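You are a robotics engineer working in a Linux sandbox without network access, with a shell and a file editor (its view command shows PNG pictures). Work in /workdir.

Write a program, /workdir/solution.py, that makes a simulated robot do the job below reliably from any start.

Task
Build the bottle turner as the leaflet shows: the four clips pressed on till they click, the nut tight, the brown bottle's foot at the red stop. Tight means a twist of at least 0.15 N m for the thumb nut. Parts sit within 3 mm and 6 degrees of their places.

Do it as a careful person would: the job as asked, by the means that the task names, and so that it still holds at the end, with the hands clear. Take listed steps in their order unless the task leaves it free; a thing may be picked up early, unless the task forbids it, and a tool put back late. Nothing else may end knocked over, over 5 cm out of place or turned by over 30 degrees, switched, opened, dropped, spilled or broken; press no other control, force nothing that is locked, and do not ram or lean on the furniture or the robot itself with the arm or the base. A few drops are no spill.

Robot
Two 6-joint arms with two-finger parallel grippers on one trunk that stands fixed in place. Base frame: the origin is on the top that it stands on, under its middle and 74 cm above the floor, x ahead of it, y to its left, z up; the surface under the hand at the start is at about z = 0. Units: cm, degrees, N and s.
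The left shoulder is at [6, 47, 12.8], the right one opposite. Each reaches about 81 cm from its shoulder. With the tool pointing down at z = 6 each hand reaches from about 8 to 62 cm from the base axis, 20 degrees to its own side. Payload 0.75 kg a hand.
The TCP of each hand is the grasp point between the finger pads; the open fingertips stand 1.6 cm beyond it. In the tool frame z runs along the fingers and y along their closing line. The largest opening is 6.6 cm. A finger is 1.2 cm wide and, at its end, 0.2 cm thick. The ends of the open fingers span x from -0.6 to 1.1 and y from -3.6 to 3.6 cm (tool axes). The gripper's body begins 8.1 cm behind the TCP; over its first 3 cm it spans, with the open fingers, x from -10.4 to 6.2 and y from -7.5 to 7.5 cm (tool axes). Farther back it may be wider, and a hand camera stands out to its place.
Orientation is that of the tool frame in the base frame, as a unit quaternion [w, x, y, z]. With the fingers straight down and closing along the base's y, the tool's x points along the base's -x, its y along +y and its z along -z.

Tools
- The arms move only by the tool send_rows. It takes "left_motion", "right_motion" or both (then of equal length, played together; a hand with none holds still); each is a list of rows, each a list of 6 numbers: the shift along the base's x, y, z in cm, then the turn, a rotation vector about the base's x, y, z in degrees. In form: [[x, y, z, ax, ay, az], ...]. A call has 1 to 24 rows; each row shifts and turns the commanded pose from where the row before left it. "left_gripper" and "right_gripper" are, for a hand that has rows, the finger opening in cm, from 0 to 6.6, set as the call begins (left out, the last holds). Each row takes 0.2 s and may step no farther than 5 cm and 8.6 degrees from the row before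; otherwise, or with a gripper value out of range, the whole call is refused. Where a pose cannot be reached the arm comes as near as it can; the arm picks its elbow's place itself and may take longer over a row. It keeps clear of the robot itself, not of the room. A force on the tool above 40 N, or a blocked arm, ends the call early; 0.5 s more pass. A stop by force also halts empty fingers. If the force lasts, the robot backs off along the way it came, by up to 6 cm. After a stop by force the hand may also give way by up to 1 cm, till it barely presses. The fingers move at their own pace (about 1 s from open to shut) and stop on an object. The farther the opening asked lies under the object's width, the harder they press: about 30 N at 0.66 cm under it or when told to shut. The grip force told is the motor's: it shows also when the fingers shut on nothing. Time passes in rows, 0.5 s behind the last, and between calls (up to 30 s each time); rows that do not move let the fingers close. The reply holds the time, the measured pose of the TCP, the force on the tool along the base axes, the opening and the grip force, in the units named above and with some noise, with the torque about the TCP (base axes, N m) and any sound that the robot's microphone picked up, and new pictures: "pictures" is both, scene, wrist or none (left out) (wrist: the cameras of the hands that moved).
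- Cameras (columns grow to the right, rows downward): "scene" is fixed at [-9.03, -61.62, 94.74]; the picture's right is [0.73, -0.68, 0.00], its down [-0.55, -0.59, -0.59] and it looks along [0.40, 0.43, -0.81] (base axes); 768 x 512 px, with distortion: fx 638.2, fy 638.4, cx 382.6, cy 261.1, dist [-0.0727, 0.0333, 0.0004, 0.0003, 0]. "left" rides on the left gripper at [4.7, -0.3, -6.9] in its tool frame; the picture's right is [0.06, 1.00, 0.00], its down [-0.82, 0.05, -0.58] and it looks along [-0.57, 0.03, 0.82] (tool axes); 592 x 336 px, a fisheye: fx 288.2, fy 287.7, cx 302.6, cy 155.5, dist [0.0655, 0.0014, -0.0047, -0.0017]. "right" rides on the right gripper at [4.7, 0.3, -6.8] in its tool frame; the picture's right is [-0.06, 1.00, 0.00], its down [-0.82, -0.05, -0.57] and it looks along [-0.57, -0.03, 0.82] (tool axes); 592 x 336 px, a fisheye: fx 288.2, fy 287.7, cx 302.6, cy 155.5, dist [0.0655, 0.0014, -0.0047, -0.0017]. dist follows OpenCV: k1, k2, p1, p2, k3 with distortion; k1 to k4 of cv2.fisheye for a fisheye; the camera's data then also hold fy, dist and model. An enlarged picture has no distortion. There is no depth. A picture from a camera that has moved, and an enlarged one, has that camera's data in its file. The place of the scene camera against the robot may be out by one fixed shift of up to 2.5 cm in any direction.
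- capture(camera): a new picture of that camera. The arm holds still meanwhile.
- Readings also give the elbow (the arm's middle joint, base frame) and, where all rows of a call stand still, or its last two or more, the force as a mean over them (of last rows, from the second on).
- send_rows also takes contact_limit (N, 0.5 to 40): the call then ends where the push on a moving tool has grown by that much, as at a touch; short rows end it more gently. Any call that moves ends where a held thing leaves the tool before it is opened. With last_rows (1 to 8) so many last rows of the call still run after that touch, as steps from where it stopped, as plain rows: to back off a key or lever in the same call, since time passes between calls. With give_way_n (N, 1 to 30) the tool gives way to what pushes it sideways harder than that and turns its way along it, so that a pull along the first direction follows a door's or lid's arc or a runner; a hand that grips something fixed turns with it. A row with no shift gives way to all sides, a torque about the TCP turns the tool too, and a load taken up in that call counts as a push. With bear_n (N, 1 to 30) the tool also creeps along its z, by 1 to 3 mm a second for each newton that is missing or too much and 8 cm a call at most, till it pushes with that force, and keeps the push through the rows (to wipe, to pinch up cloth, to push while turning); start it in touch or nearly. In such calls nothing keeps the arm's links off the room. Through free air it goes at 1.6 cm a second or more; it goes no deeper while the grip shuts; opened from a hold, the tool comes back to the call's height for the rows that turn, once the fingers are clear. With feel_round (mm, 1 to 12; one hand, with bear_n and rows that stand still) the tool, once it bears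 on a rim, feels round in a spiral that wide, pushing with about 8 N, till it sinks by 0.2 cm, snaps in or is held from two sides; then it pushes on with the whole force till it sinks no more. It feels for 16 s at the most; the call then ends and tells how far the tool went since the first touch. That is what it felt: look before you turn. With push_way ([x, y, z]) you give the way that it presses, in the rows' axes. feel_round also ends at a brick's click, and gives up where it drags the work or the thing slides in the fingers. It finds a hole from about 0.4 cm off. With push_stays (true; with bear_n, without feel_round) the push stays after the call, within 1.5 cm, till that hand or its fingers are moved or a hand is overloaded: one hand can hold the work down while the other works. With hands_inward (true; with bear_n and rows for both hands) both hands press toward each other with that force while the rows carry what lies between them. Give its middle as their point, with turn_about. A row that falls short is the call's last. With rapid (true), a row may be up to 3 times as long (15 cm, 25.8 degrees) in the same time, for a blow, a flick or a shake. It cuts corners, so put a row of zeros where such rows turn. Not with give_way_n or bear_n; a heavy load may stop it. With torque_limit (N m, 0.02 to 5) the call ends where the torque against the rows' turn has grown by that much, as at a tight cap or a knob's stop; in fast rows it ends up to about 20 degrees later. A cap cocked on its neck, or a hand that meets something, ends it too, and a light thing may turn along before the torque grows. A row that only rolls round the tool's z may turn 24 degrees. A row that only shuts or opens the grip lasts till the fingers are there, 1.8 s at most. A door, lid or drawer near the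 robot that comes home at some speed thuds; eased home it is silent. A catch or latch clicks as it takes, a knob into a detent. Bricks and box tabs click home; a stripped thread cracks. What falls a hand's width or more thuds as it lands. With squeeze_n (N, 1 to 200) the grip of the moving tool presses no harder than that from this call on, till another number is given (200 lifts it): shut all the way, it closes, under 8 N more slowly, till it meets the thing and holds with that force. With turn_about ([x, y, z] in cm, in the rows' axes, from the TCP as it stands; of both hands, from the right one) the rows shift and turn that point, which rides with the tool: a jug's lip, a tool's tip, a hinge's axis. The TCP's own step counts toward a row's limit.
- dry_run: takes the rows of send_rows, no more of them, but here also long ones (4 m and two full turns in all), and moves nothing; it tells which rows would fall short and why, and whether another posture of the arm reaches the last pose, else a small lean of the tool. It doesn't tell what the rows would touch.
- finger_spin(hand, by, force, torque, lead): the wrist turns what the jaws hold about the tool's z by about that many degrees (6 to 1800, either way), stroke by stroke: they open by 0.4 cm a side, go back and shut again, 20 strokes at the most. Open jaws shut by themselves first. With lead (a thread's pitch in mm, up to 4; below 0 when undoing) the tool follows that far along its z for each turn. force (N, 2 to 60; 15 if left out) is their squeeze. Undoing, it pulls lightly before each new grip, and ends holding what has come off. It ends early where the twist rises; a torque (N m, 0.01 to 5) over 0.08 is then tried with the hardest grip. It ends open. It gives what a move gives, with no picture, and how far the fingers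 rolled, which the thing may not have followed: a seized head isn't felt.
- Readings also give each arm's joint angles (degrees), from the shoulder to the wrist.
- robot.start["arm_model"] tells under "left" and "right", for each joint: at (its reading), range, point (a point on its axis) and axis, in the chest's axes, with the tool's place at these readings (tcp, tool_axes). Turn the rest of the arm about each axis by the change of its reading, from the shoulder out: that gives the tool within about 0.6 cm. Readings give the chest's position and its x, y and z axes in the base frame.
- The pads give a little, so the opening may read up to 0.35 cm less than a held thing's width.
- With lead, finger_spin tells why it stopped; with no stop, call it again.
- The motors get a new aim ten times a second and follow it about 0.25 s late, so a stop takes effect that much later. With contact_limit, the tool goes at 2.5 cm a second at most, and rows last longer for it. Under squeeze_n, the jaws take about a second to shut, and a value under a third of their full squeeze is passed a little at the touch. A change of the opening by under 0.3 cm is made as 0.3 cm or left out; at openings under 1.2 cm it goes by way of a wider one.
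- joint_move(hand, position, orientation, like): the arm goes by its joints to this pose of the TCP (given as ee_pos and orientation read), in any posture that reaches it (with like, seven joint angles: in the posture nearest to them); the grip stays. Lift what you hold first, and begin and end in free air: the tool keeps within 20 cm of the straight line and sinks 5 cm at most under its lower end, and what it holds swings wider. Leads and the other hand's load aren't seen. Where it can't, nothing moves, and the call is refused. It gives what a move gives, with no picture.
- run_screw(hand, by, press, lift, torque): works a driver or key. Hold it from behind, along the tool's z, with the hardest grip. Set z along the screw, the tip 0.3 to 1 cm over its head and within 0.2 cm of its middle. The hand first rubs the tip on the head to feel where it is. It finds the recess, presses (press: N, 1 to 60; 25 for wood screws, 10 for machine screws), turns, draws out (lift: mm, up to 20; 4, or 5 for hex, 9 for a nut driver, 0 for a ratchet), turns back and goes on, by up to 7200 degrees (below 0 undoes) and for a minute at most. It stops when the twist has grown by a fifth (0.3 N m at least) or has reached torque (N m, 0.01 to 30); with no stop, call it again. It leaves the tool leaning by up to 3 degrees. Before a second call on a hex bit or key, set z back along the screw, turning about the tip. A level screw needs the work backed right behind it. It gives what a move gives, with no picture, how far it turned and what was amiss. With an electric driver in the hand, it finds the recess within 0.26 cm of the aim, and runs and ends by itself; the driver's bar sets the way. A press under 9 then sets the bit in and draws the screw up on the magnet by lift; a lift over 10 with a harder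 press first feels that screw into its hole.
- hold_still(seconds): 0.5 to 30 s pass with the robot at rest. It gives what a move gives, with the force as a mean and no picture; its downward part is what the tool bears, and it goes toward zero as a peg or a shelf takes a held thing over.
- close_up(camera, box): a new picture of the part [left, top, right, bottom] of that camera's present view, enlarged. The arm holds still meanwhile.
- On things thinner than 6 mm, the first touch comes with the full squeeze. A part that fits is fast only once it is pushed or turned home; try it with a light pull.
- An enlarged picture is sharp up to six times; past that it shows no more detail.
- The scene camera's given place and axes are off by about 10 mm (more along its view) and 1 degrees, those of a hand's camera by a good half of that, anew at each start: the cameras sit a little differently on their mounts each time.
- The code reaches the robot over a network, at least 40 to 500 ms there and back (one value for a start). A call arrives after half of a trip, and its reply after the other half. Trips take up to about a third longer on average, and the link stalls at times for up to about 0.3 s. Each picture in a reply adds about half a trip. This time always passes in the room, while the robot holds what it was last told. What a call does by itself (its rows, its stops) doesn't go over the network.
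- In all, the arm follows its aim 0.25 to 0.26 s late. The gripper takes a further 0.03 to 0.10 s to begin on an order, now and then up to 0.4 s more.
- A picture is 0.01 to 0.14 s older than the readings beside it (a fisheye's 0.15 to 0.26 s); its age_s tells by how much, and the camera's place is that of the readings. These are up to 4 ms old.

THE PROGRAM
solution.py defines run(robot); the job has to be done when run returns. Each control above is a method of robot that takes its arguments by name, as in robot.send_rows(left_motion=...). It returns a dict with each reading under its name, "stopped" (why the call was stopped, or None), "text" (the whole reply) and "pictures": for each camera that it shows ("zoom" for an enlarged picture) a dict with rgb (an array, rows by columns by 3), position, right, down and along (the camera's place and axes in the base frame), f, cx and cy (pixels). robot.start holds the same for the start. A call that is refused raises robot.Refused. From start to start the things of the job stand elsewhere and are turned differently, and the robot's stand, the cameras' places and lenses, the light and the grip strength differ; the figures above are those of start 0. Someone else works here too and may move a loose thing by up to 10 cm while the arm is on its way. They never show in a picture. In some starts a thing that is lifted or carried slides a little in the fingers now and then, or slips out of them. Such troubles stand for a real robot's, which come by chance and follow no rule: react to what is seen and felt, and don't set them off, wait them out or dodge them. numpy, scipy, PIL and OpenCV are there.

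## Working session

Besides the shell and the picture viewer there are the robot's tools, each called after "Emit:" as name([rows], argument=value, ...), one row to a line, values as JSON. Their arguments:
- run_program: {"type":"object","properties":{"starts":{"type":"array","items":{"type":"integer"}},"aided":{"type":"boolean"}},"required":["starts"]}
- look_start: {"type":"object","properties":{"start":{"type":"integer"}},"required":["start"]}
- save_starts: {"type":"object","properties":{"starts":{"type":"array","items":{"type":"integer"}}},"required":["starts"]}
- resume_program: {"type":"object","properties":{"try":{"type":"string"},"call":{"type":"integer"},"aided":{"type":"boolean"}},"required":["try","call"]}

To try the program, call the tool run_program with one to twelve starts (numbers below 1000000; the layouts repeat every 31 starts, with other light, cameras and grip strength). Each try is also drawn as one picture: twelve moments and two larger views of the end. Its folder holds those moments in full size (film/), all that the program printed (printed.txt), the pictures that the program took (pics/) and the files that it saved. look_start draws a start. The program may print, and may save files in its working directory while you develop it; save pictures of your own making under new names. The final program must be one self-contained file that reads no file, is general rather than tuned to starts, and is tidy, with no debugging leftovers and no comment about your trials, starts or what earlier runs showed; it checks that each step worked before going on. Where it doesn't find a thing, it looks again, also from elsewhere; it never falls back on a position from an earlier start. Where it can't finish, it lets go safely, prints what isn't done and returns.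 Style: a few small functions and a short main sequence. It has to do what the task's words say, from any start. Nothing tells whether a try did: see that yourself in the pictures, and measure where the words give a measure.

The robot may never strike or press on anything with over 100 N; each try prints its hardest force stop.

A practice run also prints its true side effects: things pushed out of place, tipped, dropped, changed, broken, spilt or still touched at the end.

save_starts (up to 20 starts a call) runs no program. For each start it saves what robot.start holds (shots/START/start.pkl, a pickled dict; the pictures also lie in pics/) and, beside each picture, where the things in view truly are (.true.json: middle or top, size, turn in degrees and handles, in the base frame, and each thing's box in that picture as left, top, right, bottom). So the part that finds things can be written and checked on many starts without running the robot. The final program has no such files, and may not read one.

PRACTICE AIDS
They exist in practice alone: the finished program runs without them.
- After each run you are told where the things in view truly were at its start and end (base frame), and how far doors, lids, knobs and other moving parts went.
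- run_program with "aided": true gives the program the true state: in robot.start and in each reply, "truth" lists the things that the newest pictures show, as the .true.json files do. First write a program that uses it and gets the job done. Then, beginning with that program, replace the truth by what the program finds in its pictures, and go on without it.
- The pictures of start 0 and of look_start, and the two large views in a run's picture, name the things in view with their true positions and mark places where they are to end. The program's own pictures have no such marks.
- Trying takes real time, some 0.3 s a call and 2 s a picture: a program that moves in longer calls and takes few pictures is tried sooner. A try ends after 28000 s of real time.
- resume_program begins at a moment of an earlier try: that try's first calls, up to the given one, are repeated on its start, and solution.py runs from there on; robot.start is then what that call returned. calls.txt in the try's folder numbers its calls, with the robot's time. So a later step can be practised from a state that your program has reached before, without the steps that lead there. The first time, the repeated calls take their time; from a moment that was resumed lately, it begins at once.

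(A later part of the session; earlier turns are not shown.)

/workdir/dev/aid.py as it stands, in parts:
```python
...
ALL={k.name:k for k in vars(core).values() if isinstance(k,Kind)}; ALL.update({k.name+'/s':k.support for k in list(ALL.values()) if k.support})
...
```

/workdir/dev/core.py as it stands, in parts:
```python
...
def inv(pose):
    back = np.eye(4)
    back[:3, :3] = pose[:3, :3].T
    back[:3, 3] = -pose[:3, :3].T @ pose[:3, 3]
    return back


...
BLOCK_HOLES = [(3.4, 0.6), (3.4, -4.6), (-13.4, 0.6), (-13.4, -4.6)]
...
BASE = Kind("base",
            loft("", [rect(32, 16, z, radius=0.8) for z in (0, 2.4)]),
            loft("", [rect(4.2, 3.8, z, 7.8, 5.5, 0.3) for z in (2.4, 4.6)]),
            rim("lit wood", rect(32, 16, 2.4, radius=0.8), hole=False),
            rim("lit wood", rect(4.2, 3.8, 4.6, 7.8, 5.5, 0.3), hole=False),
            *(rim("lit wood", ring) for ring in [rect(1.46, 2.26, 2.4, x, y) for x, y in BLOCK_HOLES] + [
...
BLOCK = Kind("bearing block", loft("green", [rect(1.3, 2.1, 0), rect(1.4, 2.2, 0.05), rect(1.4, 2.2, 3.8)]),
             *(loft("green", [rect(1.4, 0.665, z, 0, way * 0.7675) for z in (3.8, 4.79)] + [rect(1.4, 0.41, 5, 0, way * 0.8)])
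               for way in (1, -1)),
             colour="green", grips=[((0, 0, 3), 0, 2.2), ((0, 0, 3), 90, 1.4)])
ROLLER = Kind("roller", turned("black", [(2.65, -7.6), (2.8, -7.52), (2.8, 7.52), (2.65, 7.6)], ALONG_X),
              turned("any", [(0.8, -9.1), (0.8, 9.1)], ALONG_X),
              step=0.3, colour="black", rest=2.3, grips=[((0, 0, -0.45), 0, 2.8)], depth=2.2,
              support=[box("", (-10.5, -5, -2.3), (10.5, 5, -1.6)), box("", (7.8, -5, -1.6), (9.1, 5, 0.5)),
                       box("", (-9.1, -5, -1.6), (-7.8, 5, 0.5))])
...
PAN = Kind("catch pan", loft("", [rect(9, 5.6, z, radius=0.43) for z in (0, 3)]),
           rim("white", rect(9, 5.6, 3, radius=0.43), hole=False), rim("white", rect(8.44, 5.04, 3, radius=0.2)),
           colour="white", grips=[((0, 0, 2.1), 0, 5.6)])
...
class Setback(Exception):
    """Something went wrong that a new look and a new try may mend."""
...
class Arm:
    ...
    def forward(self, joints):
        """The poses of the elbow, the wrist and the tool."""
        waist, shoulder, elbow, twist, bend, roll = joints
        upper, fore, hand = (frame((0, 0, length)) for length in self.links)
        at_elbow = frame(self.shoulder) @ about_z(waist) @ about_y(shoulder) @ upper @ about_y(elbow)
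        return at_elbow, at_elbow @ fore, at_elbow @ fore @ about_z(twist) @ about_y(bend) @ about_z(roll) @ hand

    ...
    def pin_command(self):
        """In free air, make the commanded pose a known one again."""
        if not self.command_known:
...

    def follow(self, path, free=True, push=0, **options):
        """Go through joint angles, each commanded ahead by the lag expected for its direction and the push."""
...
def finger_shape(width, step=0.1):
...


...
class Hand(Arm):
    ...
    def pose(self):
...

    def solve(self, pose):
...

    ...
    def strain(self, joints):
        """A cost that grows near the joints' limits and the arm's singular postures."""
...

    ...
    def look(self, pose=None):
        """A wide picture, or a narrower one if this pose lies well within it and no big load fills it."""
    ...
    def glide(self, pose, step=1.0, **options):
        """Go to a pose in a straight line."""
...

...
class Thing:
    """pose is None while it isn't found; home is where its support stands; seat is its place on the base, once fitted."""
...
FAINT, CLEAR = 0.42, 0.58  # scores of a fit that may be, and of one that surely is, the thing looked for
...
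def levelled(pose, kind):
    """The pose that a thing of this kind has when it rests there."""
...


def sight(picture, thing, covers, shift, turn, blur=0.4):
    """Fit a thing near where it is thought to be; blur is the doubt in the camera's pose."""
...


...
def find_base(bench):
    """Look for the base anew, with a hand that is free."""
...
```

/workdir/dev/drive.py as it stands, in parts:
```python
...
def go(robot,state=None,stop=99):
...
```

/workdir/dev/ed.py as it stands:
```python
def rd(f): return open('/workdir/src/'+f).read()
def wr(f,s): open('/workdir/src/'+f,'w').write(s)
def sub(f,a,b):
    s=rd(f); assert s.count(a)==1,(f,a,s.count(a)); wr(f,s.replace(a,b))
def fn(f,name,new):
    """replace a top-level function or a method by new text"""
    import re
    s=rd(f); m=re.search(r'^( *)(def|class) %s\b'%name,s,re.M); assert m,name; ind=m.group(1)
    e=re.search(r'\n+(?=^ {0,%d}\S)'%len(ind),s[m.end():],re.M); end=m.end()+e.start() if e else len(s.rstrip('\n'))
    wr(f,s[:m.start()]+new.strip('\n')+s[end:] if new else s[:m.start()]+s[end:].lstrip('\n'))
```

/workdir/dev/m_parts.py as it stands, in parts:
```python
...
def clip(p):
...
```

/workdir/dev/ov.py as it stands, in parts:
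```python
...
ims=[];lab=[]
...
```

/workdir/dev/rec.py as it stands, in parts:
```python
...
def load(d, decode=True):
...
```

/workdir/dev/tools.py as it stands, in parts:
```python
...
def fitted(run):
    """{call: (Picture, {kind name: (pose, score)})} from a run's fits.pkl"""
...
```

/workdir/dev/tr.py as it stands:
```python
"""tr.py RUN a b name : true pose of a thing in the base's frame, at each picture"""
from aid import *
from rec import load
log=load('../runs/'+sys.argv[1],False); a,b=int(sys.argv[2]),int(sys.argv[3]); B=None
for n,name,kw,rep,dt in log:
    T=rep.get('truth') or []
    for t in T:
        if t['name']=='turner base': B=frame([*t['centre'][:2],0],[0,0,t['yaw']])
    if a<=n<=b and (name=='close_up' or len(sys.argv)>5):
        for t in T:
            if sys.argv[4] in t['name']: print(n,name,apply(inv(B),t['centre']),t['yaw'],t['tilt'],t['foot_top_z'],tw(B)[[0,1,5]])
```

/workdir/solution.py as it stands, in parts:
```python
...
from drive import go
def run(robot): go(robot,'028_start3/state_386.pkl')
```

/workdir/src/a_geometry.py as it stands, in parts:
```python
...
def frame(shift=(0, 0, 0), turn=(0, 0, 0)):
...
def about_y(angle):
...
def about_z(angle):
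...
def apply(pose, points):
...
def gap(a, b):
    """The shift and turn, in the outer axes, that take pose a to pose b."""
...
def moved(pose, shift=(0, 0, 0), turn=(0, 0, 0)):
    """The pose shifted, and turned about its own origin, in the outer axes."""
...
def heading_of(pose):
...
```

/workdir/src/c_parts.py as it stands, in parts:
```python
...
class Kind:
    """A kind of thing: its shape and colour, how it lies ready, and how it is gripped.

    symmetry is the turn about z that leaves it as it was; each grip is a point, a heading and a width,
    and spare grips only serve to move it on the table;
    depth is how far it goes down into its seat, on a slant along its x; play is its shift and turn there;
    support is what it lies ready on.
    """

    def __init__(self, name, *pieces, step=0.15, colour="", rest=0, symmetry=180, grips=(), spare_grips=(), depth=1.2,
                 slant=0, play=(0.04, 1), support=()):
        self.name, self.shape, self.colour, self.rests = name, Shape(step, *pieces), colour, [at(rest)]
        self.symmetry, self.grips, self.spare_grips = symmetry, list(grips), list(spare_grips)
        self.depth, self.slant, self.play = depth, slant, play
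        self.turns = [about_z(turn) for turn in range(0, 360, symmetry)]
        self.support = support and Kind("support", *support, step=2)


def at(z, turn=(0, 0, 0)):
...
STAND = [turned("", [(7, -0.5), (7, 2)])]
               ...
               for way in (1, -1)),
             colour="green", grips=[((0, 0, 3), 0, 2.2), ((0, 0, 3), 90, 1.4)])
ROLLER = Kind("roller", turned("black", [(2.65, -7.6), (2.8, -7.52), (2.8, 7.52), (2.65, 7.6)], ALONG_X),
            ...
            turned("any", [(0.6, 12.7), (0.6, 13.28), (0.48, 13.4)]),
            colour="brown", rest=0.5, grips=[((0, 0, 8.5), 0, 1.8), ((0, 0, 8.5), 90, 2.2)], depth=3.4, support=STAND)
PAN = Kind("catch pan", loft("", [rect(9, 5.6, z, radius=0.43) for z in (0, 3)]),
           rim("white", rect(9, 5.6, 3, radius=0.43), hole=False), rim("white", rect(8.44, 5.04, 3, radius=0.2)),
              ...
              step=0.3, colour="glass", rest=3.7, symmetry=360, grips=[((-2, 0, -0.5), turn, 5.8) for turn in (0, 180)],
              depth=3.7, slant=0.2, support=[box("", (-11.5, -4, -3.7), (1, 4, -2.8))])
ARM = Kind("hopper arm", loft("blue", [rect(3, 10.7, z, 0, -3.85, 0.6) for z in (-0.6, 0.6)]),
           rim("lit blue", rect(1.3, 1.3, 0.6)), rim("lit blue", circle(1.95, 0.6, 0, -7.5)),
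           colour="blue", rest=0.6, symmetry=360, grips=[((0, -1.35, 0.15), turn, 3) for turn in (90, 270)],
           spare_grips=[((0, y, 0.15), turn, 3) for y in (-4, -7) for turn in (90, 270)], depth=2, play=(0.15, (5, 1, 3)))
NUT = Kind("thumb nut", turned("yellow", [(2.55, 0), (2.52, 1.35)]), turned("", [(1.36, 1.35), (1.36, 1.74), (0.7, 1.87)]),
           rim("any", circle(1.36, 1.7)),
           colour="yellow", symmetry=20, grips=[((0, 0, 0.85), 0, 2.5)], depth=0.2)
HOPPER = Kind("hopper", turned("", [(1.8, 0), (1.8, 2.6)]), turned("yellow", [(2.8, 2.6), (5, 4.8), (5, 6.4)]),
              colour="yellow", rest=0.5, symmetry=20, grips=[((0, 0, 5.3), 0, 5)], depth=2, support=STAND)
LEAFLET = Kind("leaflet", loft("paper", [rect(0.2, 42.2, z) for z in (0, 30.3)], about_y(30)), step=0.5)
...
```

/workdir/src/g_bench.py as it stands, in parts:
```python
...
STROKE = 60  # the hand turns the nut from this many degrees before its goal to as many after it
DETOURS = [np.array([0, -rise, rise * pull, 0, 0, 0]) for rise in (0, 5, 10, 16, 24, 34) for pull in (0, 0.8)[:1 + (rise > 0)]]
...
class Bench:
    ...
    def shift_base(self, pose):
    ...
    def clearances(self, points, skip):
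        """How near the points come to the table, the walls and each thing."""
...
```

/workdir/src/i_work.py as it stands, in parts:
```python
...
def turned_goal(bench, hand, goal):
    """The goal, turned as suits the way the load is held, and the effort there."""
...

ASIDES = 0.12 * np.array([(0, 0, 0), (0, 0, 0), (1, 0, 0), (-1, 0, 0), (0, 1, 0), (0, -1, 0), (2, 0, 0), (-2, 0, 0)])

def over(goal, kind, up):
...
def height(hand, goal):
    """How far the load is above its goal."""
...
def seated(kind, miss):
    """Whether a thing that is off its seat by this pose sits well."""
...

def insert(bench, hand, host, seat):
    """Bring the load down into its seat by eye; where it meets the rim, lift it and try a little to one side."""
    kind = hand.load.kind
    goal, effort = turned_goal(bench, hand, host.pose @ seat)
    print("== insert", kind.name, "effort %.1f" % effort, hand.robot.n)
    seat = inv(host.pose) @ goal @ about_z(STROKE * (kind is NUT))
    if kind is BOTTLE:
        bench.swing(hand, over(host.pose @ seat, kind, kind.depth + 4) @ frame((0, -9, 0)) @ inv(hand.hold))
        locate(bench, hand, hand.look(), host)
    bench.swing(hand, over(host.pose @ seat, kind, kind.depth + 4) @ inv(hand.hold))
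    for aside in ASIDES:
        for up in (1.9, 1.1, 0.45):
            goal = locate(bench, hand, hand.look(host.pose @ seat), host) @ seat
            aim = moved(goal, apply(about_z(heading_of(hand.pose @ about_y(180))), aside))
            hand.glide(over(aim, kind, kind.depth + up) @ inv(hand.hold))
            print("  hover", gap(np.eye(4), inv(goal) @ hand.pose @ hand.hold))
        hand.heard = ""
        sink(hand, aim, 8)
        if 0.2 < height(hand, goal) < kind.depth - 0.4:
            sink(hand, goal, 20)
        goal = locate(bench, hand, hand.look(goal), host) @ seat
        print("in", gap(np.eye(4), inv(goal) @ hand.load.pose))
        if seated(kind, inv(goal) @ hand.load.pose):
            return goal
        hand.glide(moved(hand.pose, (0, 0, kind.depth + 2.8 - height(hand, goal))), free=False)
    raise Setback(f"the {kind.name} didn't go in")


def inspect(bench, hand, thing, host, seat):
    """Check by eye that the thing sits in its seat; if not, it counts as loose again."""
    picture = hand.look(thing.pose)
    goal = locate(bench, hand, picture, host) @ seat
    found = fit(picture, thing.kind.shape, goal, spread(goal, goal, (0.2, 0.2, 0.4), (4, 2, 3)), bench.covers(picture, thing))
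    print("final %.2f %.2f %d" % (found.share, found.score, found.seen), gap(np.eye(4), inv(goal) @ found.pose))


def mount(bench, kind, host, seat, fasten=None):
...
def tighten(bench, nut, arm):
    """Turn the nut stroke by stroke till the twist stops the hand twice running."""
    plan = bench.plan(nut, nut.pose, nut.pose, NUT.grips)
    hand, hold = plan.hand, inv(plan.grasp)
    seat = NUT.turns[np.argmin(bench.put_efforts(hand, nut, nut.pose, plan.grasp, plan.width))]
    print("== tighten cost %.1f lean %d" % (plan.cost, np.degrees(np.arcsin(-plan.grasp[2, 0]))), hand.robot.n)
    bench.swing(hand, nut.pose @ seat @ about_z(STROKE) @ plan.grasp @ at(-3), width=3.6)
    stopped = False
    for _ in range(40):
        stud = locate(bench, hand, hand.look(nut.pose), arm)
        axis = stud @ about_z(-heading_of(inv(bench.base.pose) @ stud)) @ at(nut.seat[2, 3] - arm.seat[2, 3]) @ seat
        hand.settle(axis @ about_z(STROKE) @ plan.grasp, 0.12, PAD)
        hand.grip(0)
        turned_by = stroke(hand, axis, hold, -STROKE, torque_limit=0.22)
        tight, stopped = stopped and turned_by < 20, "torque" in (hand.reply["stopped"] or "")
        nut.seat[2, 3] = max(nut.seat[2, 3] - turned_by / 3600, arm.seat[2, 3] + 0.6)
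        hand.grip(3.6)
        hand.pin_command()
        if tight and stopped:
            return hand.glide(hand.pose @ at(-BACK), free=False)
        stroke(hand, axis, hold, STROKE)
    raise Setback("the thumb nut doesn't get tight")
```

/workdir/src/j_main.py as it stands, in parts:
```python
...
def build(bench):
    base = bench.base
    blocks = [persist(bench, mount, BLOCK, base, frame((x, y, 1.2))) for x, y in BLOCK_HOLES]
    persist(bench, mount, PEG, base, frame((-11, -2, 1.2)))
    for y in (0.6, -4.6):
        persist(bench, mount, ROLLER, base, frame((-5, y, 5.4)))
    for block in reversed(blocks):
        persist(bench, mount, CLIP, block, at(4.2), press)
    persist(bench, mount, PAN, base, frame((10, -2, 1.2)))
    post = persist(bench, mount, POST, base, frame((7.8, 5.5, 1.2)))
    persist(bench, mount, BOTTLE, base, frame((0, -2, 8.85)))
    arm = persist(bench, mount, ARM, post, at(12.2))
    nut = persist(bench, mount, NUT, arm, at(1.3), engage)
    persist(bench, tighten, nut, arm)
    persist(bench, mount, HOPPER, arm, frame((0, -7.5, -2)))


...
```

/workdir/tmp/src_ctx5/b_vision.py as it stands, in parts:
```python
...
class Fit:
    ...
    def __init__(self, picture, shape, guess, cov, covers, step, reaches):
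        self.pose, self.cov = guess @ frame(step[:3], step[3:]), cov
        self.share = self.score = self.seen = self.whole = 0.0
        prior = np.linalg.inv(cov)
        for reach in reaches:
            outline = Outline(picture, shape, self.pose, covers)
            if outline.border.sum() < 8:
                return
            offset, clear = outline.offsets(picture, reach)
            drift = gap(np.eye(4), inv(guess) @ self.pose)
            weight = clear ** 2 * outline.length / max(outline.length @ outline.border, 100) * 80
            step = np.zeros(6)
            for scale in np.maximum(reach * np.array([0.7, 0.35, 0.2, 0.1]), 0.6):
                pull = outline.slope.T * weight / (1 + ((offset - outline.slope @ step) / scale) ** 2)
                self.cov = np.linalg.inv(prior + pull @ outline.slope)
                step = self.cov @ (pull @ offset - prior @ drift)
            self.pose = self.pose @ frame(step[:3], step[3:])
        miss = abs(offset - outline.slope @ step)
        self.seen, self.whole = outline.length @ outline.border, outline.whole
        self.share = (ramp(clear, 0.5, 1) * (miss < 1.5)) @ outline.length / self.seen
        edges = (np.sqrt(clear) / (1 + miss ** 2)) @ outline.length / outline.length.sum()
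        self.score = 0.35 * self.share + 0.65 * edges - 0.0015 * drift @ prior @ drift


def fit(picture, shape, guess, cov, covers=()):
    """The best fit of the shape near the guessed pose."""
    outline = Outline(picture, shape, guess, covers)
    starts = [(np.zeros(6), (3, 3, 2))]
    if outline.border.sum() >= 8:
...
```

View /workdir/runs/029_start3/film.png

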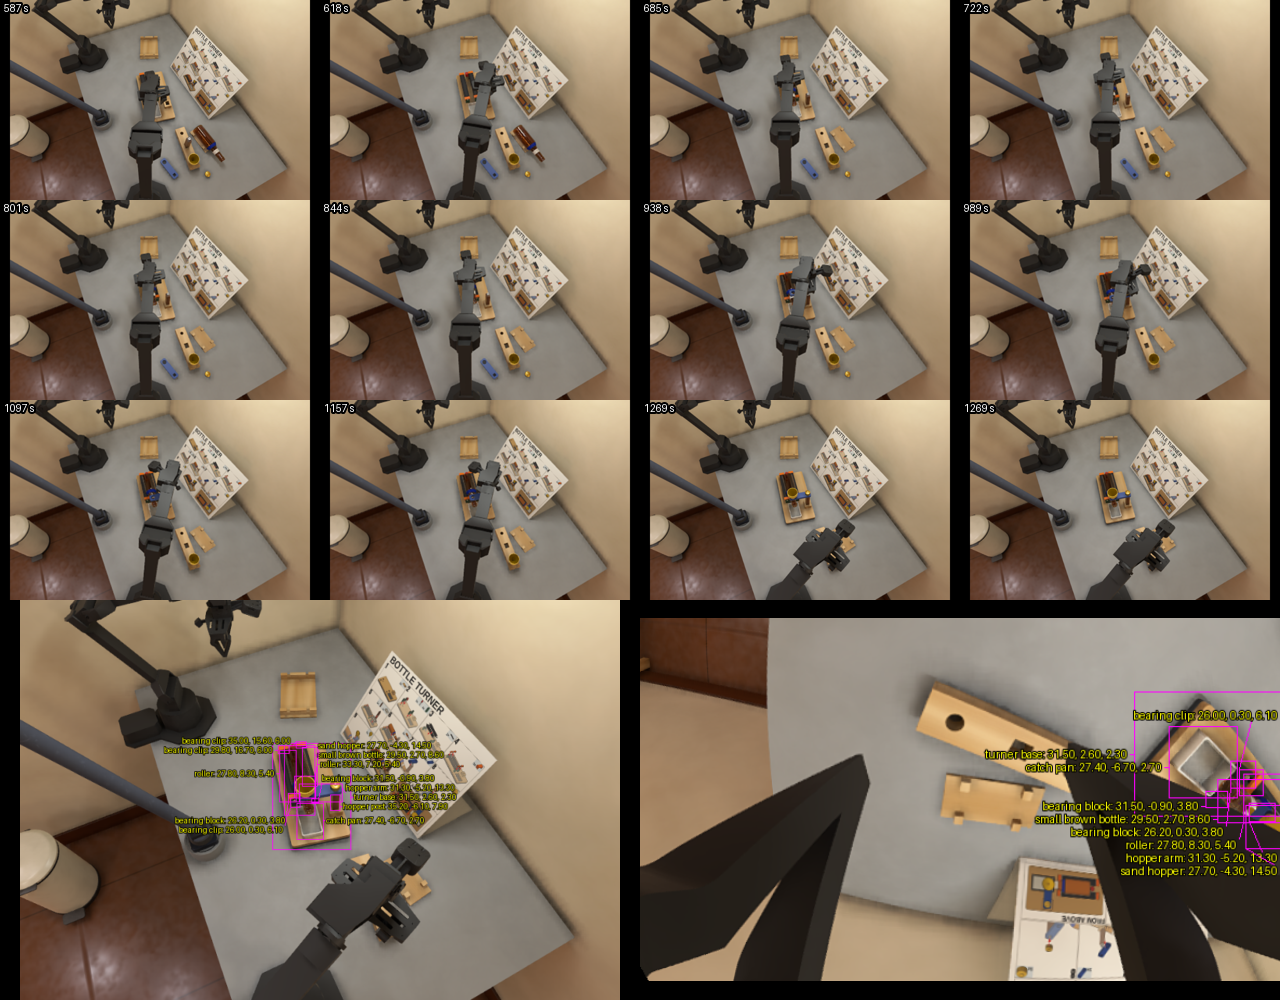

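```bash
cd /workdir/dev; python3 tr.py 029_start3 395 640 "brown bottle" all | awk '$5+0<9.0' | cut -c1-80 | awk '{k=$3 $4 $5 $7; if(k!=p) print; p=k}' | (head -12; echo ...; tail -12); echo; python3 tr.py 029_start3 395 900 "bearing block" all | awk '$4+0>0 && $4+0<5 {k=$5 $6 $8; s=($5+0>0); if(k!=p[s]) print; p[s]=k}' | cut -c1-70 | head -24; n=$(grep -n "== tighten" ../runs/029_start3/out.txt | cut -d: -f1); tail -n +$n ../runs/029_start3/out.txt | grep "^host\|^in\|^final" | cut -c1-80
```

```text
395 send_rows [34.35 20.18  7.6 ] -82.0 1 [4.6, 10.6] [  31.5    2.6 -102. ]
396 send_rows [  1.89 -10.33  18.5 ] -102.0 2 [15.3, 21.8] [  31.5    2.6 -102. 
397 send_rows [  1.45 -11.14  16.5 ] -102.0 0 [13.6, 19.5] [  31.5    2.6 -102. 
399 send_rows [ 1.65 -2.   16.4 ] -102.0 1 [13.5, 19.4] [  31.5    2.6 -102. ]
401 send_rows [ 1.26 -2.08 14.4 ] -102.0 0 [11.5, 17.3] [  31.5    2.6 -102. ]
403 send_rows [ 1.18 -2.2  13.5 ] -102.0 0 [10.6, 16.5] [  31.5    2.6 -102. ]
405 send_rows [ 0.77 -2.19 13.1 ] -102.0 1 [10.1, 16.1] [  31.5    2.6 -102. ]
406 send_rows [ 1.09 -2.22 12.6 ] -102.0 0 [9.6, 15.5] [  31.5    2.6 -102. ]
407 send_rows [ 0.85 -2.07 12.2 ] -102.0 1 [9.3, 15.2] [  31.5    2.6 -102. ]
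408 send_rows [ 0.87 -2.17 11.7 ] -102.0 1 [8.8, 14.7] [  31.5    2.6 -102. ]
409 send_rows [ 0.65 -2.11 11.  ] -102.0 1 [8.0, 14.0] [  31.5    2.6 -102. ]
410 send_rows [ 0.44 -2.05 10.4 ] -102.0 1 [7.4, 13.3] [  31.5    2.6 -102. ]
...
609 send_rows [ 1.14 -2.01 12.8 ] -102.0 0 [9.9, 15.8] [  31.5    2.6 -102. ]
610 send_rows [ 1.07 -2.12 12.7 ] -102.0 0 [9.7, 15.7] [  31.5    2.6 -102. ]
611 send_rows [ 1.28 -2.18 11.9 ] -102.0 1 [8.9, 14.9] [  31.5    2.6 -102. ]
612 send_rows [ 1.07 -2.12 11.4 ] -102.0 1 [8.4, 14.4] [  31.5    2.6 -102. ]
613 send_rows [ 0.63 -2.01 10.9 ] -102.0 0 [7.9, 13.8] [  31.5    2.6 -102. ]
614 send_rows [ 0.53 -2.03 10.3 ] -102.0 0 [7.4, 13.3] [  31.5    2.6 -102. ]
615 send_rows [ 0.44 -2.05  9.8 ] -102.0 0 [6.8, 12.7] [  31.5    2.6 -102. ]
616 send_rows [ 0.36 -2.17  9.2 ] -102.0 0 [6.3, 12.2] [  31.5    2.6 -102. ]
618 send_rows [ 0.34 -2.07  8.7 ] -102.0 0 [5.7, 11.6] [  31.5    2.6 -102. ]
620 send_rows [ 0.24 -2.1   8.6 ] -102.0 0 [5.7, 11.5] [  31.5    2.6 -102. ]
622 close_up [ 0.34 -2.07  8.6 ] -102.0 0 [5.7, 11.5] [  31.5    2.6 -102. ]
623 send_rows [ 0.32 -1.98  8.6 ] -102.0 0 [5.6, 11.5] [  31.5    2.6 -102. ]

395 send_rows [-13.42   0.62   3.7 ] -102.0 0 [1.2, 6.2] [  31.5    2.
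395 send_rows [ 3.33 -4.61  3.7 ] -102.0 0 [1.2, 6.2] [  31.5    2.6 -
414 send_rows [ 3.35 -4.71  3.8 ] -102.0 4 [1.2, 6.3] [  31.5    2.6 -
414 send_rows [3.33 0.71 3.7 ] -102.0 3 [1.2, 6.3] [  31.5    2.6 -102
415 send_rows [ 3.37 -4.8   3.8 ] -102.0 5 [1.2, 6.4] [  31.5    2.6 -
415 send_rows [3.33 0.71 3.8 ] -102.0 4 [1.2, 6.3] [  31.5    2.6 -102
416 send_rows [3.33 0.71 3.8 ] -102.0 5 [1.2, 6.4] [  31.5    2.6 -102
418 close_up [3.3 0.8 3.8] -102.0 5 [1.2, 6.4] [  31.5    2.6 -102. ]
419 send_rows [ 3.33 -4.61  3.7 ] -102.0 0 [1.2, 6.2] [  31.5    2.6 -
419 send_rows [3.35 0.61 3.7 ] -102.0 0 [1.2, 6.2] [  31.5    2.6 -102
438 send_rows [ 3.37 -4.8   3.8 ] -102.0 5 [1.2, 6.4] [  31.5    2.6 -
438 send_rows [3.33 0.71 3.8 ] -102.0 4 [1.2, 6.3] [  31.5    2.6 -102
439 send_rows [3.33 0.71 3.8 ] -102.0 5 [1.2, 6.4] [  31.5    2.6 -102
440 send_rows [3.3 0.8 3.8] -102.0 5 [1.2, 6.4] [  31.5    2.6 -102. ]
443 send_rows [ 3.33 -4.61  3.7 ] -102.0 0 [1.2, 6.2] [  31.5    2.6 -
443 send_rows [3.35 0.61 3.7 ] -102.0 0 [1.2, 6.2] [  31.5    2.6 -102
459 send_rows [ 3.35 -4.71  3.7 ] -102.0 2 [1.2, 6.3] [  31.5    2.6 -
461 send_rows [ 3.35 -4.71  3.8 ] -102.0 5 [1.2, 6.3] [  31.5    2.6 -
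461 send_rows [3.33 0.71 3.7 ] -102.0 3 [1.2, 6.3] [  31.5    2.6 -102
462 send_rows [ 3.37 -4.8   3.8 ] -102.0 5 [1.2, 6.3] [  31.5    2.6 -
462 send_rows [3.33 0.71 3.8 ] -102.0 4 [1.2, 6.3] [  31.5    2.6 -102
463 send_rows [3.33 0.71 3.8 ] -102.0 5 [1.2, 6.3] [  31.5    2.6 -102
464 send_rows [3.4  0.83 3.8 ] -102.0 6 [1.2, 6.4] [  31.5    2.6 -102
466 send_rows [ 3.33 -4.61  3.7 ] -102.0 0 [1.2, 6.2] [  31.5    2.6 -
host 0.98 0.84 381 [ 0.01 -0.23  0.03  6.75  1.    0.21]
host 0.99 0.82 395 [ 0.   -0.23  0.06  6.65 -1.24  0.14]
host 0.99 0.85 397 [ 0.01 -0.24  0.05  6.79  1.19  0.24]
host 0.99 0.85 393 [-0.02 -0.24  0.05  6.76  1.2   0.24]
host 1.00 0.85 396 [ 0.01 -0.24  0.05  6.79  1.24  0.23]
host 0.99 0.84 389 [ 0.03 -0.26  0.09  6.92  1.17  0.19]
host 0.99 0.85 395 [-0.01 -0.24  0.07  6.56 -1.31  0.19]
host 1.00 0.86 389 [ 0.01 -0.26  0.1   6.62 -1.34  0.17]
host 1.00 0.87 375 [ 0.01 -0.24  0.05  6.85  1.19  0.23]
host 0.99 0.87 369 [ 0.01 -0.23  0.05  5.95 -1.23  0.2 ]
host 0.99 0.87 377 [ 0.05 -0.24  0.05  5.16 -1.28 -0.17]
host 1.00 0.87 380 [ 0.05 -0.22  0.02  4.25 -1.41 -0.34]
host 1.00 0.88 350 [ 0.06 -0.24  0.03  3.69  0.93 -0.59]
host 1.00 0.88 357 [ 0.06 -0.21 -0.01  2.83  0.96 -0.61]
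host 1.00 0.89 347 [ 0.06 -0.2  -0.04  1.94  0.93 -1.05]
host 1.00 0.89 351 [ 0.04 -0.19 -0.04  1.1   0.85 -1.19]
host 0.98 0.87 338 [-0.01 -0.1  -0.06  0.31  0.77 -2.17]
host 0.97 0.84 291 [-0.02 -0.08 -0.04  0.51 -0.29 -1.46]
host 0.92 0.81 280 [-0.01 -0.09 -0.    0.31  0.15 -1.37]
host 0.94 0.82 274 [-0.02 -0.09 -0.02  0.57  0.25 -1.38]
host 0.95 0.83 252 [-0.04 -0.33  0.05 -1.69 -0.03 -0.5 ]
in [ 0.13  0.07 -0.21  0.17  0.38 -0.49]
host 0.94 0.84 202 [-0.01 -0.12 -0.03  2.03 -0.47 -1.86]
final 0.74 0.80 468 [ 0.07 -0.06 -0.02  0.83 -0.05  0.27]
```

```bash
cd /workdir/dev; python3 ov.py 029_start3 397 404 622 625 661 733; python3 - <<'E'
from tools import *
log=load('../runs/029_start3',False)
print([t for t in log[5][3]['truth'] if 'bottle' in t['name']])
E
```

```text
[{'name': 'small brown bottle', 'centre': [44.1, -35.2, 3.7], 'size': [20.0, 5.8, 5.8], 'yaw': -82.0, 'tilt': 0, 'foot_top_z': [0.8, 6.7]}]
```

View /workdir/tmp/m.png

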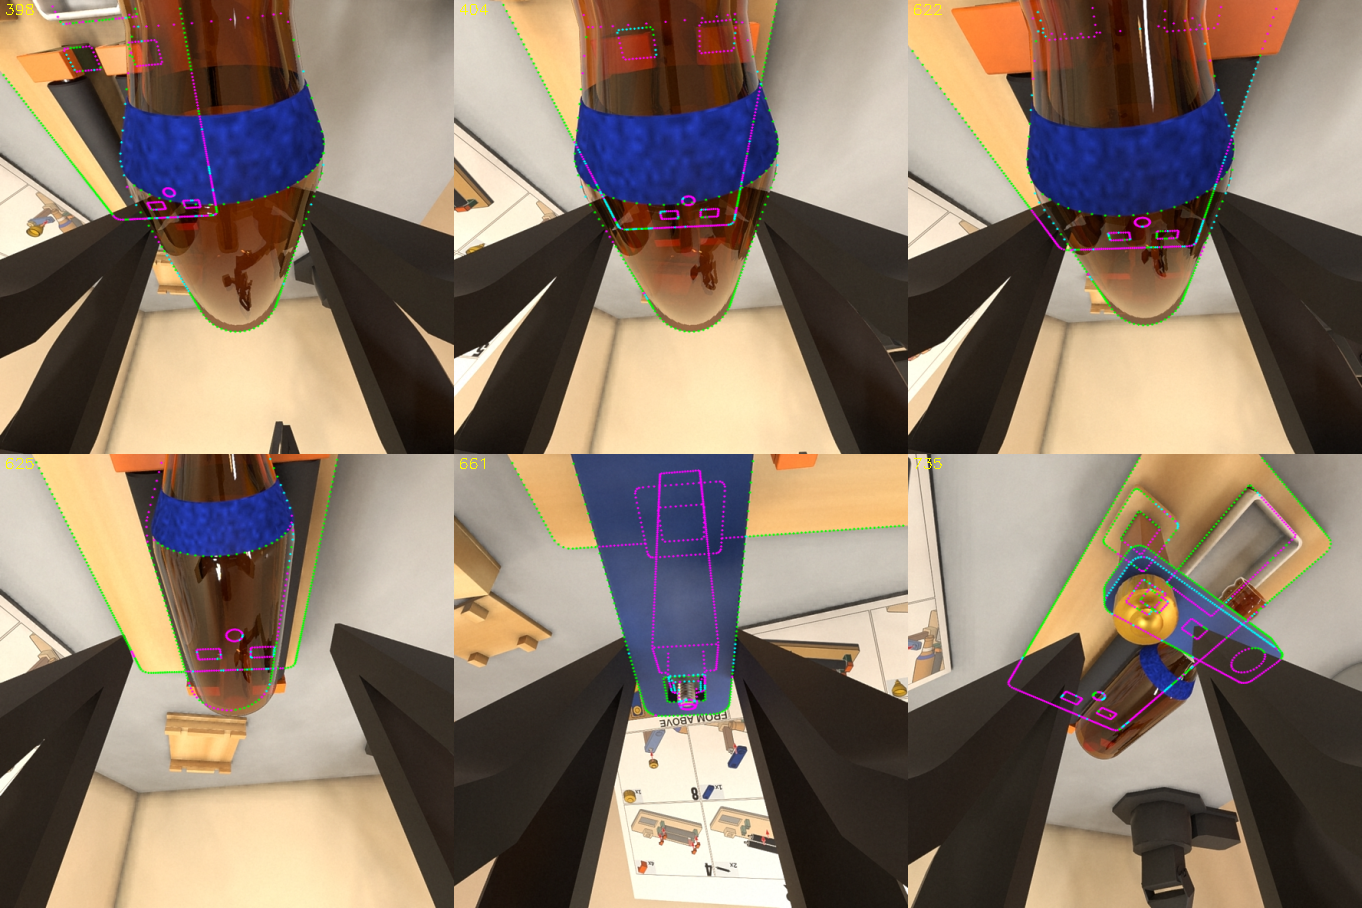

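```bash
cd /workdir/dev; cat > q1.py <<'E'
from tools import *
from aid import ALL
def doubt(found,point):
    carry=np.c_[np.eye(3),np.radians(np.cross(np.eye(3),point).T)][:2]
    return np.sqrt(np.linalg.eigvalsh(carry@found.cov@carry.T)[-1])
for run,ns in (('027_start3',range(30,354,14)),('029_start3',[398,404,622,625,637,639,661,718,735,846,848,850])):
    F,get=fitted(run); log={e[0]:e for e in load('../runs/'+run,False)}
    for n in ns:
        while n not in F or 'base' not in F[n]: n+=1
        P,f=get(n); B=f['base'][0]; side=log[n][2]['camera']; m=n
        while side+'_gripper_width' not in log[m][3]: m-=1
        st=pickle.load(open('../runs/029_start3/state_386.pkl','rb'))[0][side=='right']; T=P.pose@inv(st['mount'])
        covers=[(finger_shape(round(log[m][3][side+'_gripper_width'],1)),T)]+[(ALL[k].shape,v[0]) for k,v in f.items() if k not in('base','leaflet')]
        if run[2]=='9': covers+=[(ROLLER.shape,B@frame((-5,y,5.4))) for y in(.6,-4.6)]+[(PAN.shape,B@frame((10,-2,1.2)))]+[(BLOCK.shape,B@frame((x,y,1.2))) for x,y in BLOCK_HOLES]
        th=Thing(BASE,B); r=sight(P,th,covers,.3,1.5); k=[k for k in f if k!='base']; pt=(inv(B)@f[k[0]][0])[:3,3] if k else np.zeros(3)
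        print(n,k,'%.2f %d'%(r.score,r.seen),pt,'%.3f'%doubt(r,pt))
E
python3 q1.py
```

```text
369 ['hopper post'] 0.71 1347 [8.03 5.5  8.63] 0.033
369 ['hopper post'] 0.71 1347 [8.03 5.5  8.63] 0.033
369 ['hopper post'] 0.71 1347 [8.03 5.5  8.63] 0.033
369 ['hopper post'] 0.71 1347 [8.03 5.5  8.63] 0.033
369 ['hopper post'] 0.71 1347 [8.03 5.5  8.63] 0.033
369 ['hopper post'] 0.71 1347 [8.03 5.5  8.63] 0.033
369 ['hopper post'] 0.71 1347 [8.03 5.5  8.63] 0.033
369 ['hopper post'] 0.71 1347 [8.03 5.5  8.63] 0.033
369 ['hopper post'] 0.71 1347 [8.03 5.5  8.63] 0.033
369 ['hopper post'] 0.71 1347 [8.03 5.5  8.63] 0.033
369 ['hopper post'] 0.71 1347 [8.03 5.5  8.63] 0.033
369 ['hopper post'] 0.71 1347 [8.03 5.5  8.63] 0.033
369 ['hopper post'] 0.71 1347 [8.03 5.5  8.63] 0.033
369 ['hopper post'] 0.71 1347 [8.03 5.5  8.63] 0.033
369 ['hopper post'] 0.71 1347 [8.03 5.5  8.63] 0.033
369 ['hopper post'] 0.71 1347 [8.03 5.5  8.63] 0.033
369 ['hopper post'] 0.71 1347 [8.03 5.5  8.63] 0.033
369 ['hopper post'] 0.71 1347 [8.03 5.5  8.63] 0.033
369 ['hopper post'] 0.71 1347 [8.03 5.5  8.63] 0.033
369 ['hopper post'] 0.71 1347 [8.03 5.5  8.63] 0.033
369 ['hopper post'] 0.71 1347 [8.03 5.5  8.63] 0.033
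369 ['hopper post'] 0.71 1347 [8.03 5.5  8.63] 0.033
369 ['hopper post'] 0.71 1347 [8.03 5.5  8.63] 0.033
369 ['hopper post'] 0.71 1347 [8.03 5.5  8.63] 0.033
398 ['bottle'] 1.00 228 [  1.54 -11.08  16.59] 0.363
404 ['bottle'] 1.00 296 [ 1.06 -2.1  13.59] 0.346
622 ['bottle'] 0.74 465 [-0.03 -1.99  8.64] 0.343
625 ['bottle'] 1.00 613 [ 0.41 -1.86  8.76] 0.089
637 ['hopper arm'] 1.00 168 [ 7.83  5.41 19.48] 0.350
639 ['hopper arm'] 1.00 176 [ 7.67  5.46 17.65] 0.349
661 ['hopper arm', 'hopper post'] 1.00 374 [ 7.86  5.4  13.51] 0.170
718 ['thumb nut', 'hopper arm'] 0.86 933 [ 7.86  5.54 18.94] 0.098
735 ['hopper arm'] 0.81 983 [ 7.81  5.27 13.43] 0.065
846 ['hopper', 'hopper arm'] 0.96 616 [ 7.82 -2.23 17.53] 0.100
848 ['hopper', 'hopper arm'] 0.96 635 [ 7.68 -2.12 15.25] 0.085
850 ['hopper', 'hopper arm'] 0.95 650 [ 7.68 -2.04 14.47] 0.080
```

```bash
cd /workdir/dev; python3 - <<'E'
from ed import *
fn('a_geometry.py','spread','''
def carry(pose, pivot):
    """The matrix that takes a small shift and turn of the frame pivot into the axes of pose."""
    link = inv(pose) @ pivot
    matrix = np.kron(np.eye(2), link[:3, :3])
    matrix[:3, 3:] = np.radians(np.cross(link[:3, 3], link[:3, :3].T).T)
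    return matrix


def spread(pose, pivot, shift, turn):
    """Covariance, in the axes of pose, of errors that are given in the frame pivot."""
    root = carry(pose, pivot) * np.r_[np.broadcast_to(shift, 3), np.broadcast_to(turn, 3)]
    return root @ root.T
''')
sub('b_vision.py','''drift @ prior @ drift
''','''drift @ prior @ drift

    def doubt(self, place):
        """How uncertain this place on the shape is left, sideways."""
        sideways = carry(place, np.eye(4))[:2]
        return np.sqrt(np.linalg.eigvalsh(sideways @ self.cov @ sideways.T)[-1])
''')
sub('c_parts.py','''    depth is how far it goes down into its seat, on a slant along its x; play is its shift and turn there;
    support is what it lies ready on.''','''    depth is how far it goes down into its seat, on a slant along its x, and under at most that push;
    play is its shift and turn there; anchor is the height at which it bears the next part;
    support is what it lies ready on.''')
sub('c_parts.py','slant=0, play=(0.04, 1), support=()):','slant=0, push=16, play=(0.04, 1), anchor=0, support=()):')
sub('c_parts.py','self.depth, self.slant, self.play = depth, slant, play','self.depth, self.slant, self.push, self.play, self.anchor = depth, slant, push, play, anchor')
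sub('c_parts.py','((0, 0, 3), 90, 1.4)])','((0, 0, 3), 90, 1.4)], anchor=4.2)')
sub('c_parts.py','((0, 0, 8.5), 90, 2.2)], depth=3.4, support=STAND)','((0, 0, 8.5), 90, 2.2)], depth=3.4,\n            anchor=12.2, support=STAND)')
sub('c_parts.py','depth=3.7, slant=0.2,','depth=3.7, slant=0.2, push=0,')
sub('c_parts.py','grips=[((0, -1.35, 0.15), turn, 3)','grips=[((0, -0.5, 0.15), turn, 3)')
sub('c_parts.py','0, 2.5)], depth=0.2)','0, 2.5)], depth=0.2, push=4)')
sub('c_parts.py','0, 5)], depth=2, support','0, 5)], depth=2, push=4, support')
sub('j_main.py','at(1.3), engage','at(1.15), engage')
fn('g_bench.py','swing','''
    def risk(self, hand, joints):
        """A cost that is over 20 where the hand or its load would hit something, or the arm can't go."""
        points = hand.points(joints, hand.width)
        if hand.load:
            points = np.r_[points, apply(hand.forward(joints + hand.offsets)[2] @ hand.hold, hand.load.kind.shape.points[::9])]
        gaps = self.clearances(points, hand.load)
        return np.sum(np.clip(1 - gaps / 4, 0, 2) ** 2 + 20 * (gaps < 0.3)) + min(hand.strain(joints) / 4, 20)

    def swing(self, hand, pose, **options):
        """Go to a pose by the joints, in an arch that clears what is known."""
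        hand.pin_command()
        start, end = hand.joints, hand.solve(pose)

        def path(detour, count):
            phase = np.linspace(0, np.pi, count + 1)[1:, None]
            return start + (1 - np.cos(phase)) / 2 * (end - start) + np.sin(phase) * detour

        detour = min(DETOURS, key=lambda each: 0.01 * abs(each).sum() + sum(self.risk(hand, joints) for joints in path(each, 16)[:-1]))
        count = int(np.max((abs(end - start) / 2 + abs(detour)) * np.pi / [4, 4, 5, 7, 7, 7])) + 3
        hand.follow([*path(detour, count), end], **options)
        if hand.reply["stopped"]:
            raise Setback("the hand was held up on its way")
''')
sub('i_work.py','''ASIDES = ''','''# Shifts ahead, to the left and up, as the hand faces: to look past its load, and to try again for a hole.
LOOKOUTS = [(0, 0, 0), (0, 4.5, 0), (0, -4.5, 0), (-9, 6, 2), (-9, -6, 2), (-14, 0, 4), (5, 9, 4), (5, -9, 4)]
ASIDES = ''')
fn('i_work.py','sink','''
def beside(pose, tool, shift):
    return moved(pose, apply(about_z(heading_of(tool @ about_y(180))), shift))


def sink(hand, goal, force):
    """Lower the load to the goal in small steps; where it is held up, bear on it with at most that force."""
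    kind, push = hand.load.kind, 0
    while push <= force and height(hand, goal) > (-0.5 if force else 0.15):
        before = height(hand, goal)
        up = before - (0.7 if 1 < before < kind.depth - 0.6 else 0.35)
        hand.follow([hand.solve(over(goal, kind, up if force else max(up, 0)) @ inv(hand.hold))], free=False, push=push)
        print("  sink", push, gap(np.eye(4), inv(goal) @ hand.pose @ hand.hold), hand.reply[hand.side + "_ft_force"], hand.reply["stopped"] or "", hand.heard)
        push = 0 if height(hand, goal) < before - 0.15 else push + 4
''')
fn('i_work.py','locate','''
def locate(bench, hand, host, seat, otherwise=None):
    """Look where a seat on its host appears; gives otherwise if too much is hidden to tell."""
    picture = hand.look(host.pose @ seat)
    base = found = sight(picture, bench.base, bench.covers(picture, bench.base, hand.load), 0.3, 1.5)
    print("base %.2f %.2f %d %.2f" % (found.share, found.score, found.seen, found.doubt(inv(bench.base.pose) @ host.pose @ seat)), gap(bench.base.pose, found.pose))
    if base.seen > 100 and base.score < CLEAR:
        hand.glide(moved(hand.pose, (0, 0, 5)), free=False)
        find_base(bench)
        raise Setback("the base isn't where it was")
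    place = base.pose
    if base.doubt(np.eye(4)) < 0.2:
        bench.shift_base(levelled(base.pose, BASE))
    if host is not bench.base:
        guess = base.pose @ host.seat
        link = carry(guess, base.pose)
        found = fit(picture, host.kind.shape, guess, link @ base.cov @ link.T + spread(guess, guess, *host.kind.play),
                    bench.covers(picture, host, hand.load))
        print("host %.2f %.2f %d %.2f" % (found.share, found.score, found.seen, found.doubt(seat)), gap(np.eye(4), inv(guess) @ found.pose))
        anchor = inv(base.pose) @ found.pose @ at(host.kind.anchor)
        place = base.pose @ frame(anchor[:3, 3], (0, 0, heading_of(anchor))) @ at(-host.kind.anchor)
    return place @ seat if found.doubt(seat) < 0.12 and found.score > FAINT else otherwise


def approach(bench, hand, host, seat):
    """Bring the load over its seat, by way of a place from where the seat can be seen; gives the seat's pose."""
    kind = hand.load.kind
    for shift in LOOKOUTS:
        pose = over(host.pose @ seat, kind, kind.depth + 4) @ inv(hand.hold)
        pose = beside(pose, pose, shift)
        if bench.risk(hand, hand.solve(pose)) < 20:
            bench.swing(hand, pose)
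            goal = locate(bench, hand, host, seat)
            if goal is not None:
                if any(shift):
                    bench.swing(hand, over(goal, kind, kind.depth + 3) @ inv(hand.hold))
                return goal
    raise Setback(f"the place of the {kind.name} can't be seen")
''')
fn('i_work.py','insert','''
def insert(bench, hand, host, seat):
    """Bring the load down into its seat by eye; where it meets the rim, lift it and try a little to one side."""
    kind = hand.load.kind
    goal, effort = turned_goal(bench, hand, host.pose @ seat)
    print("== insert", kind.name, "effort %.1f" % effort, hand.robot.n)
    seat = inv(host.pose) @ goal @ about_z(STROKE * (kind is NUT))
    goal = approach(bench, hand, host, seat)
    for aside in ASIDES:
        for up in (1.9, 1.1, 0.45):
            if up < 1.9:
                goal = locate(bench, hand, host, seat, goal)
            hand.glide(over(beside(goal, hand.pose, aside), kind, kind.depth + up) @ inv(hand.hold))
            print("  hover", gap(np.eye(4), inv(goal) @ hand.pose @ hand.hold))
        hand.heard = ""
        sink(hand, beside(goal, hand.pose, aside), min(kind.push, 8))
        if 0.2 < height(hand, goal) < kind.depth - 0.4:
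            sink(hand, goal, kind.push)
        goal = locate(bench, hand, host, seat, goal)
        print("in", gap(np.eye(4), inv(goal) @ hand.load.pose))
        if seated(kind, inv(goal) @ hand.load.pose):
            return goal
        hand.glide(moved(hand.pose, (0, 0, kind.depth + 2.8 - height(hand, goal))), free=False)
    raise Setback(f"the {kind.name} didn't go in")
''')
fn('i_work.py','inspect','''
def inspect(bench, hand, thing, host, seat):
    """Check by eye that the thing sits in its seat; if not, it counts as loose again."""
    goal = locate(bench, hand, host, seat, host.pose @ seat)
    picture = hand.look(goal)
    found = fit(picture, thing.kind.shape, goal, spread(goal, goal, (0.2, 0.15, 0.2), (4, 1, 2)), bench.covers(picture, thing))
    print("final %.2f %.2f %d" % (found.share, found.score, found.seen), gap(np.eye(4), inv(goal) @ found.pose))
''')
sub('i_work.py','''        stud = locate(bench, hand, hand.look(nut.pose), arm)
''','''        stud = locate(bench, hand, arm, np.eye(4), arm.pose)
''')
E
cd ..; python3 build.py; sed -i 's#028_start3/state_386#029_start3/state_386#' solution.py; cat > dev/s.sh <<'E'
#!/bin/bash
# s.sh RUN [pattern] : short form of a run's log
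grep -E "${2:-^==|^in |^final|Setback|LOST|JUDGE|Not done|Trace|Error|real}" /workdir/runs/$1/out.txt | grep -v SAVED | sed -E 's/ +/ /g; s/\[ /[/g; s/0\././g' | cut -c1-${3:-400}
E
chmod +x dev/s.sh
```

```text
(no output)
```

Emit:
resume_program(try="028_start3", call=386, aided=true)

```text
start 3: the program ran to its end; ended at 1048 s after 238 calls; force stops 0; side effects: none; picture: runs/030_start3/film.png
truly, at the start (base frame, cm): turner base middle [31.5, 2.6, 2.3], turned -102.0 degrees; bearing block middle [30.1, 50.1, 2.5], turned -117.0 degrees; bearing block middle [29.2, 42.6, 2.5], turned -73.0 degrees; bearing block middle [30.5, 24.2, 2.5], turned -90.0 degrees; bearing block middle [29.0, 28.6, 2.5], turned -86.0 degrees; roller middle [41.5, 41.3, 2.3], turned -113.0 degrees; roller middle [47.4, 38.8, 2.3], turned -113.0 degrees; small brown bottle middle [44.1, -35.2, 3.7], turned -82.0 degrees; stop peg middle [34.6, -24.4, 4.7], turned 83.0 degrees; hopper post middle [33.7, -31.0, 7.2], turned -97.0 degrees; hopper arm middle [21.3, -36.8, 0.6], turned -167.0 degrees; sand hopper middle [32.7, -38.7, 3.7], turned 83.0 degrees; catch pan middle [23.7, -22.0, 1.5], turned -84.0 degrees; bearing clip middle [14.7, 33.6, 0.7], turned -108.0 degrees; bearing clip middle [29.3, 32.9, 0.7], turned -118.0 degrees; bearing clip middle [24.2, 37.7, 0.7], turned -93.0 degrees
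truly, at the end (base frame, cm): turner base middle [31.5, 2.6, 2.3], turned -102.0 degrees; bearing block middle [29.8, 16.7, 3.7], turned -103.0 degrees; bearing block middle [26.2, 0.3, 3.8], turned -102.0 degrees; bearing block middle [31.5, -0.8, 3.8], turned -102.0 degrees; roller middle [33.3, 7.4, 5.4], turned 79.0 degrees; roller middle [27.9, 8.5, 5.4], turned 77.0 degrees; small brown bottle middle [29.5, 2.9, 8.6], turned -102.0 degrees; stop peg middle [31.8, 13.8, 5.4], turned 157.0 degrees; hopper post middle [35.2, -6.1, 7.9], turned -102.0 degrees; hopper arm middle [31.3, -5.3, 13.3], turned -103.0 degrees; sand hopper middle [27.7, -4.4, 14.5], turned 135.0 degrees; catch pan middle [27.4, -6.7, 2.7], turned -102.0 degrees; bearing clip middle [31.6, -0.8, 6.1], turned 79.0 degrees; bearing clip middle [34.9, 15.6, 6.0], turned -101.0 degrees; bearing clip middle [26.0, 0.3, 6.1], turned -102.0 degrees; bearing clip middle [29.8, 16.7, 6.0], turned -103.0 degrees
```

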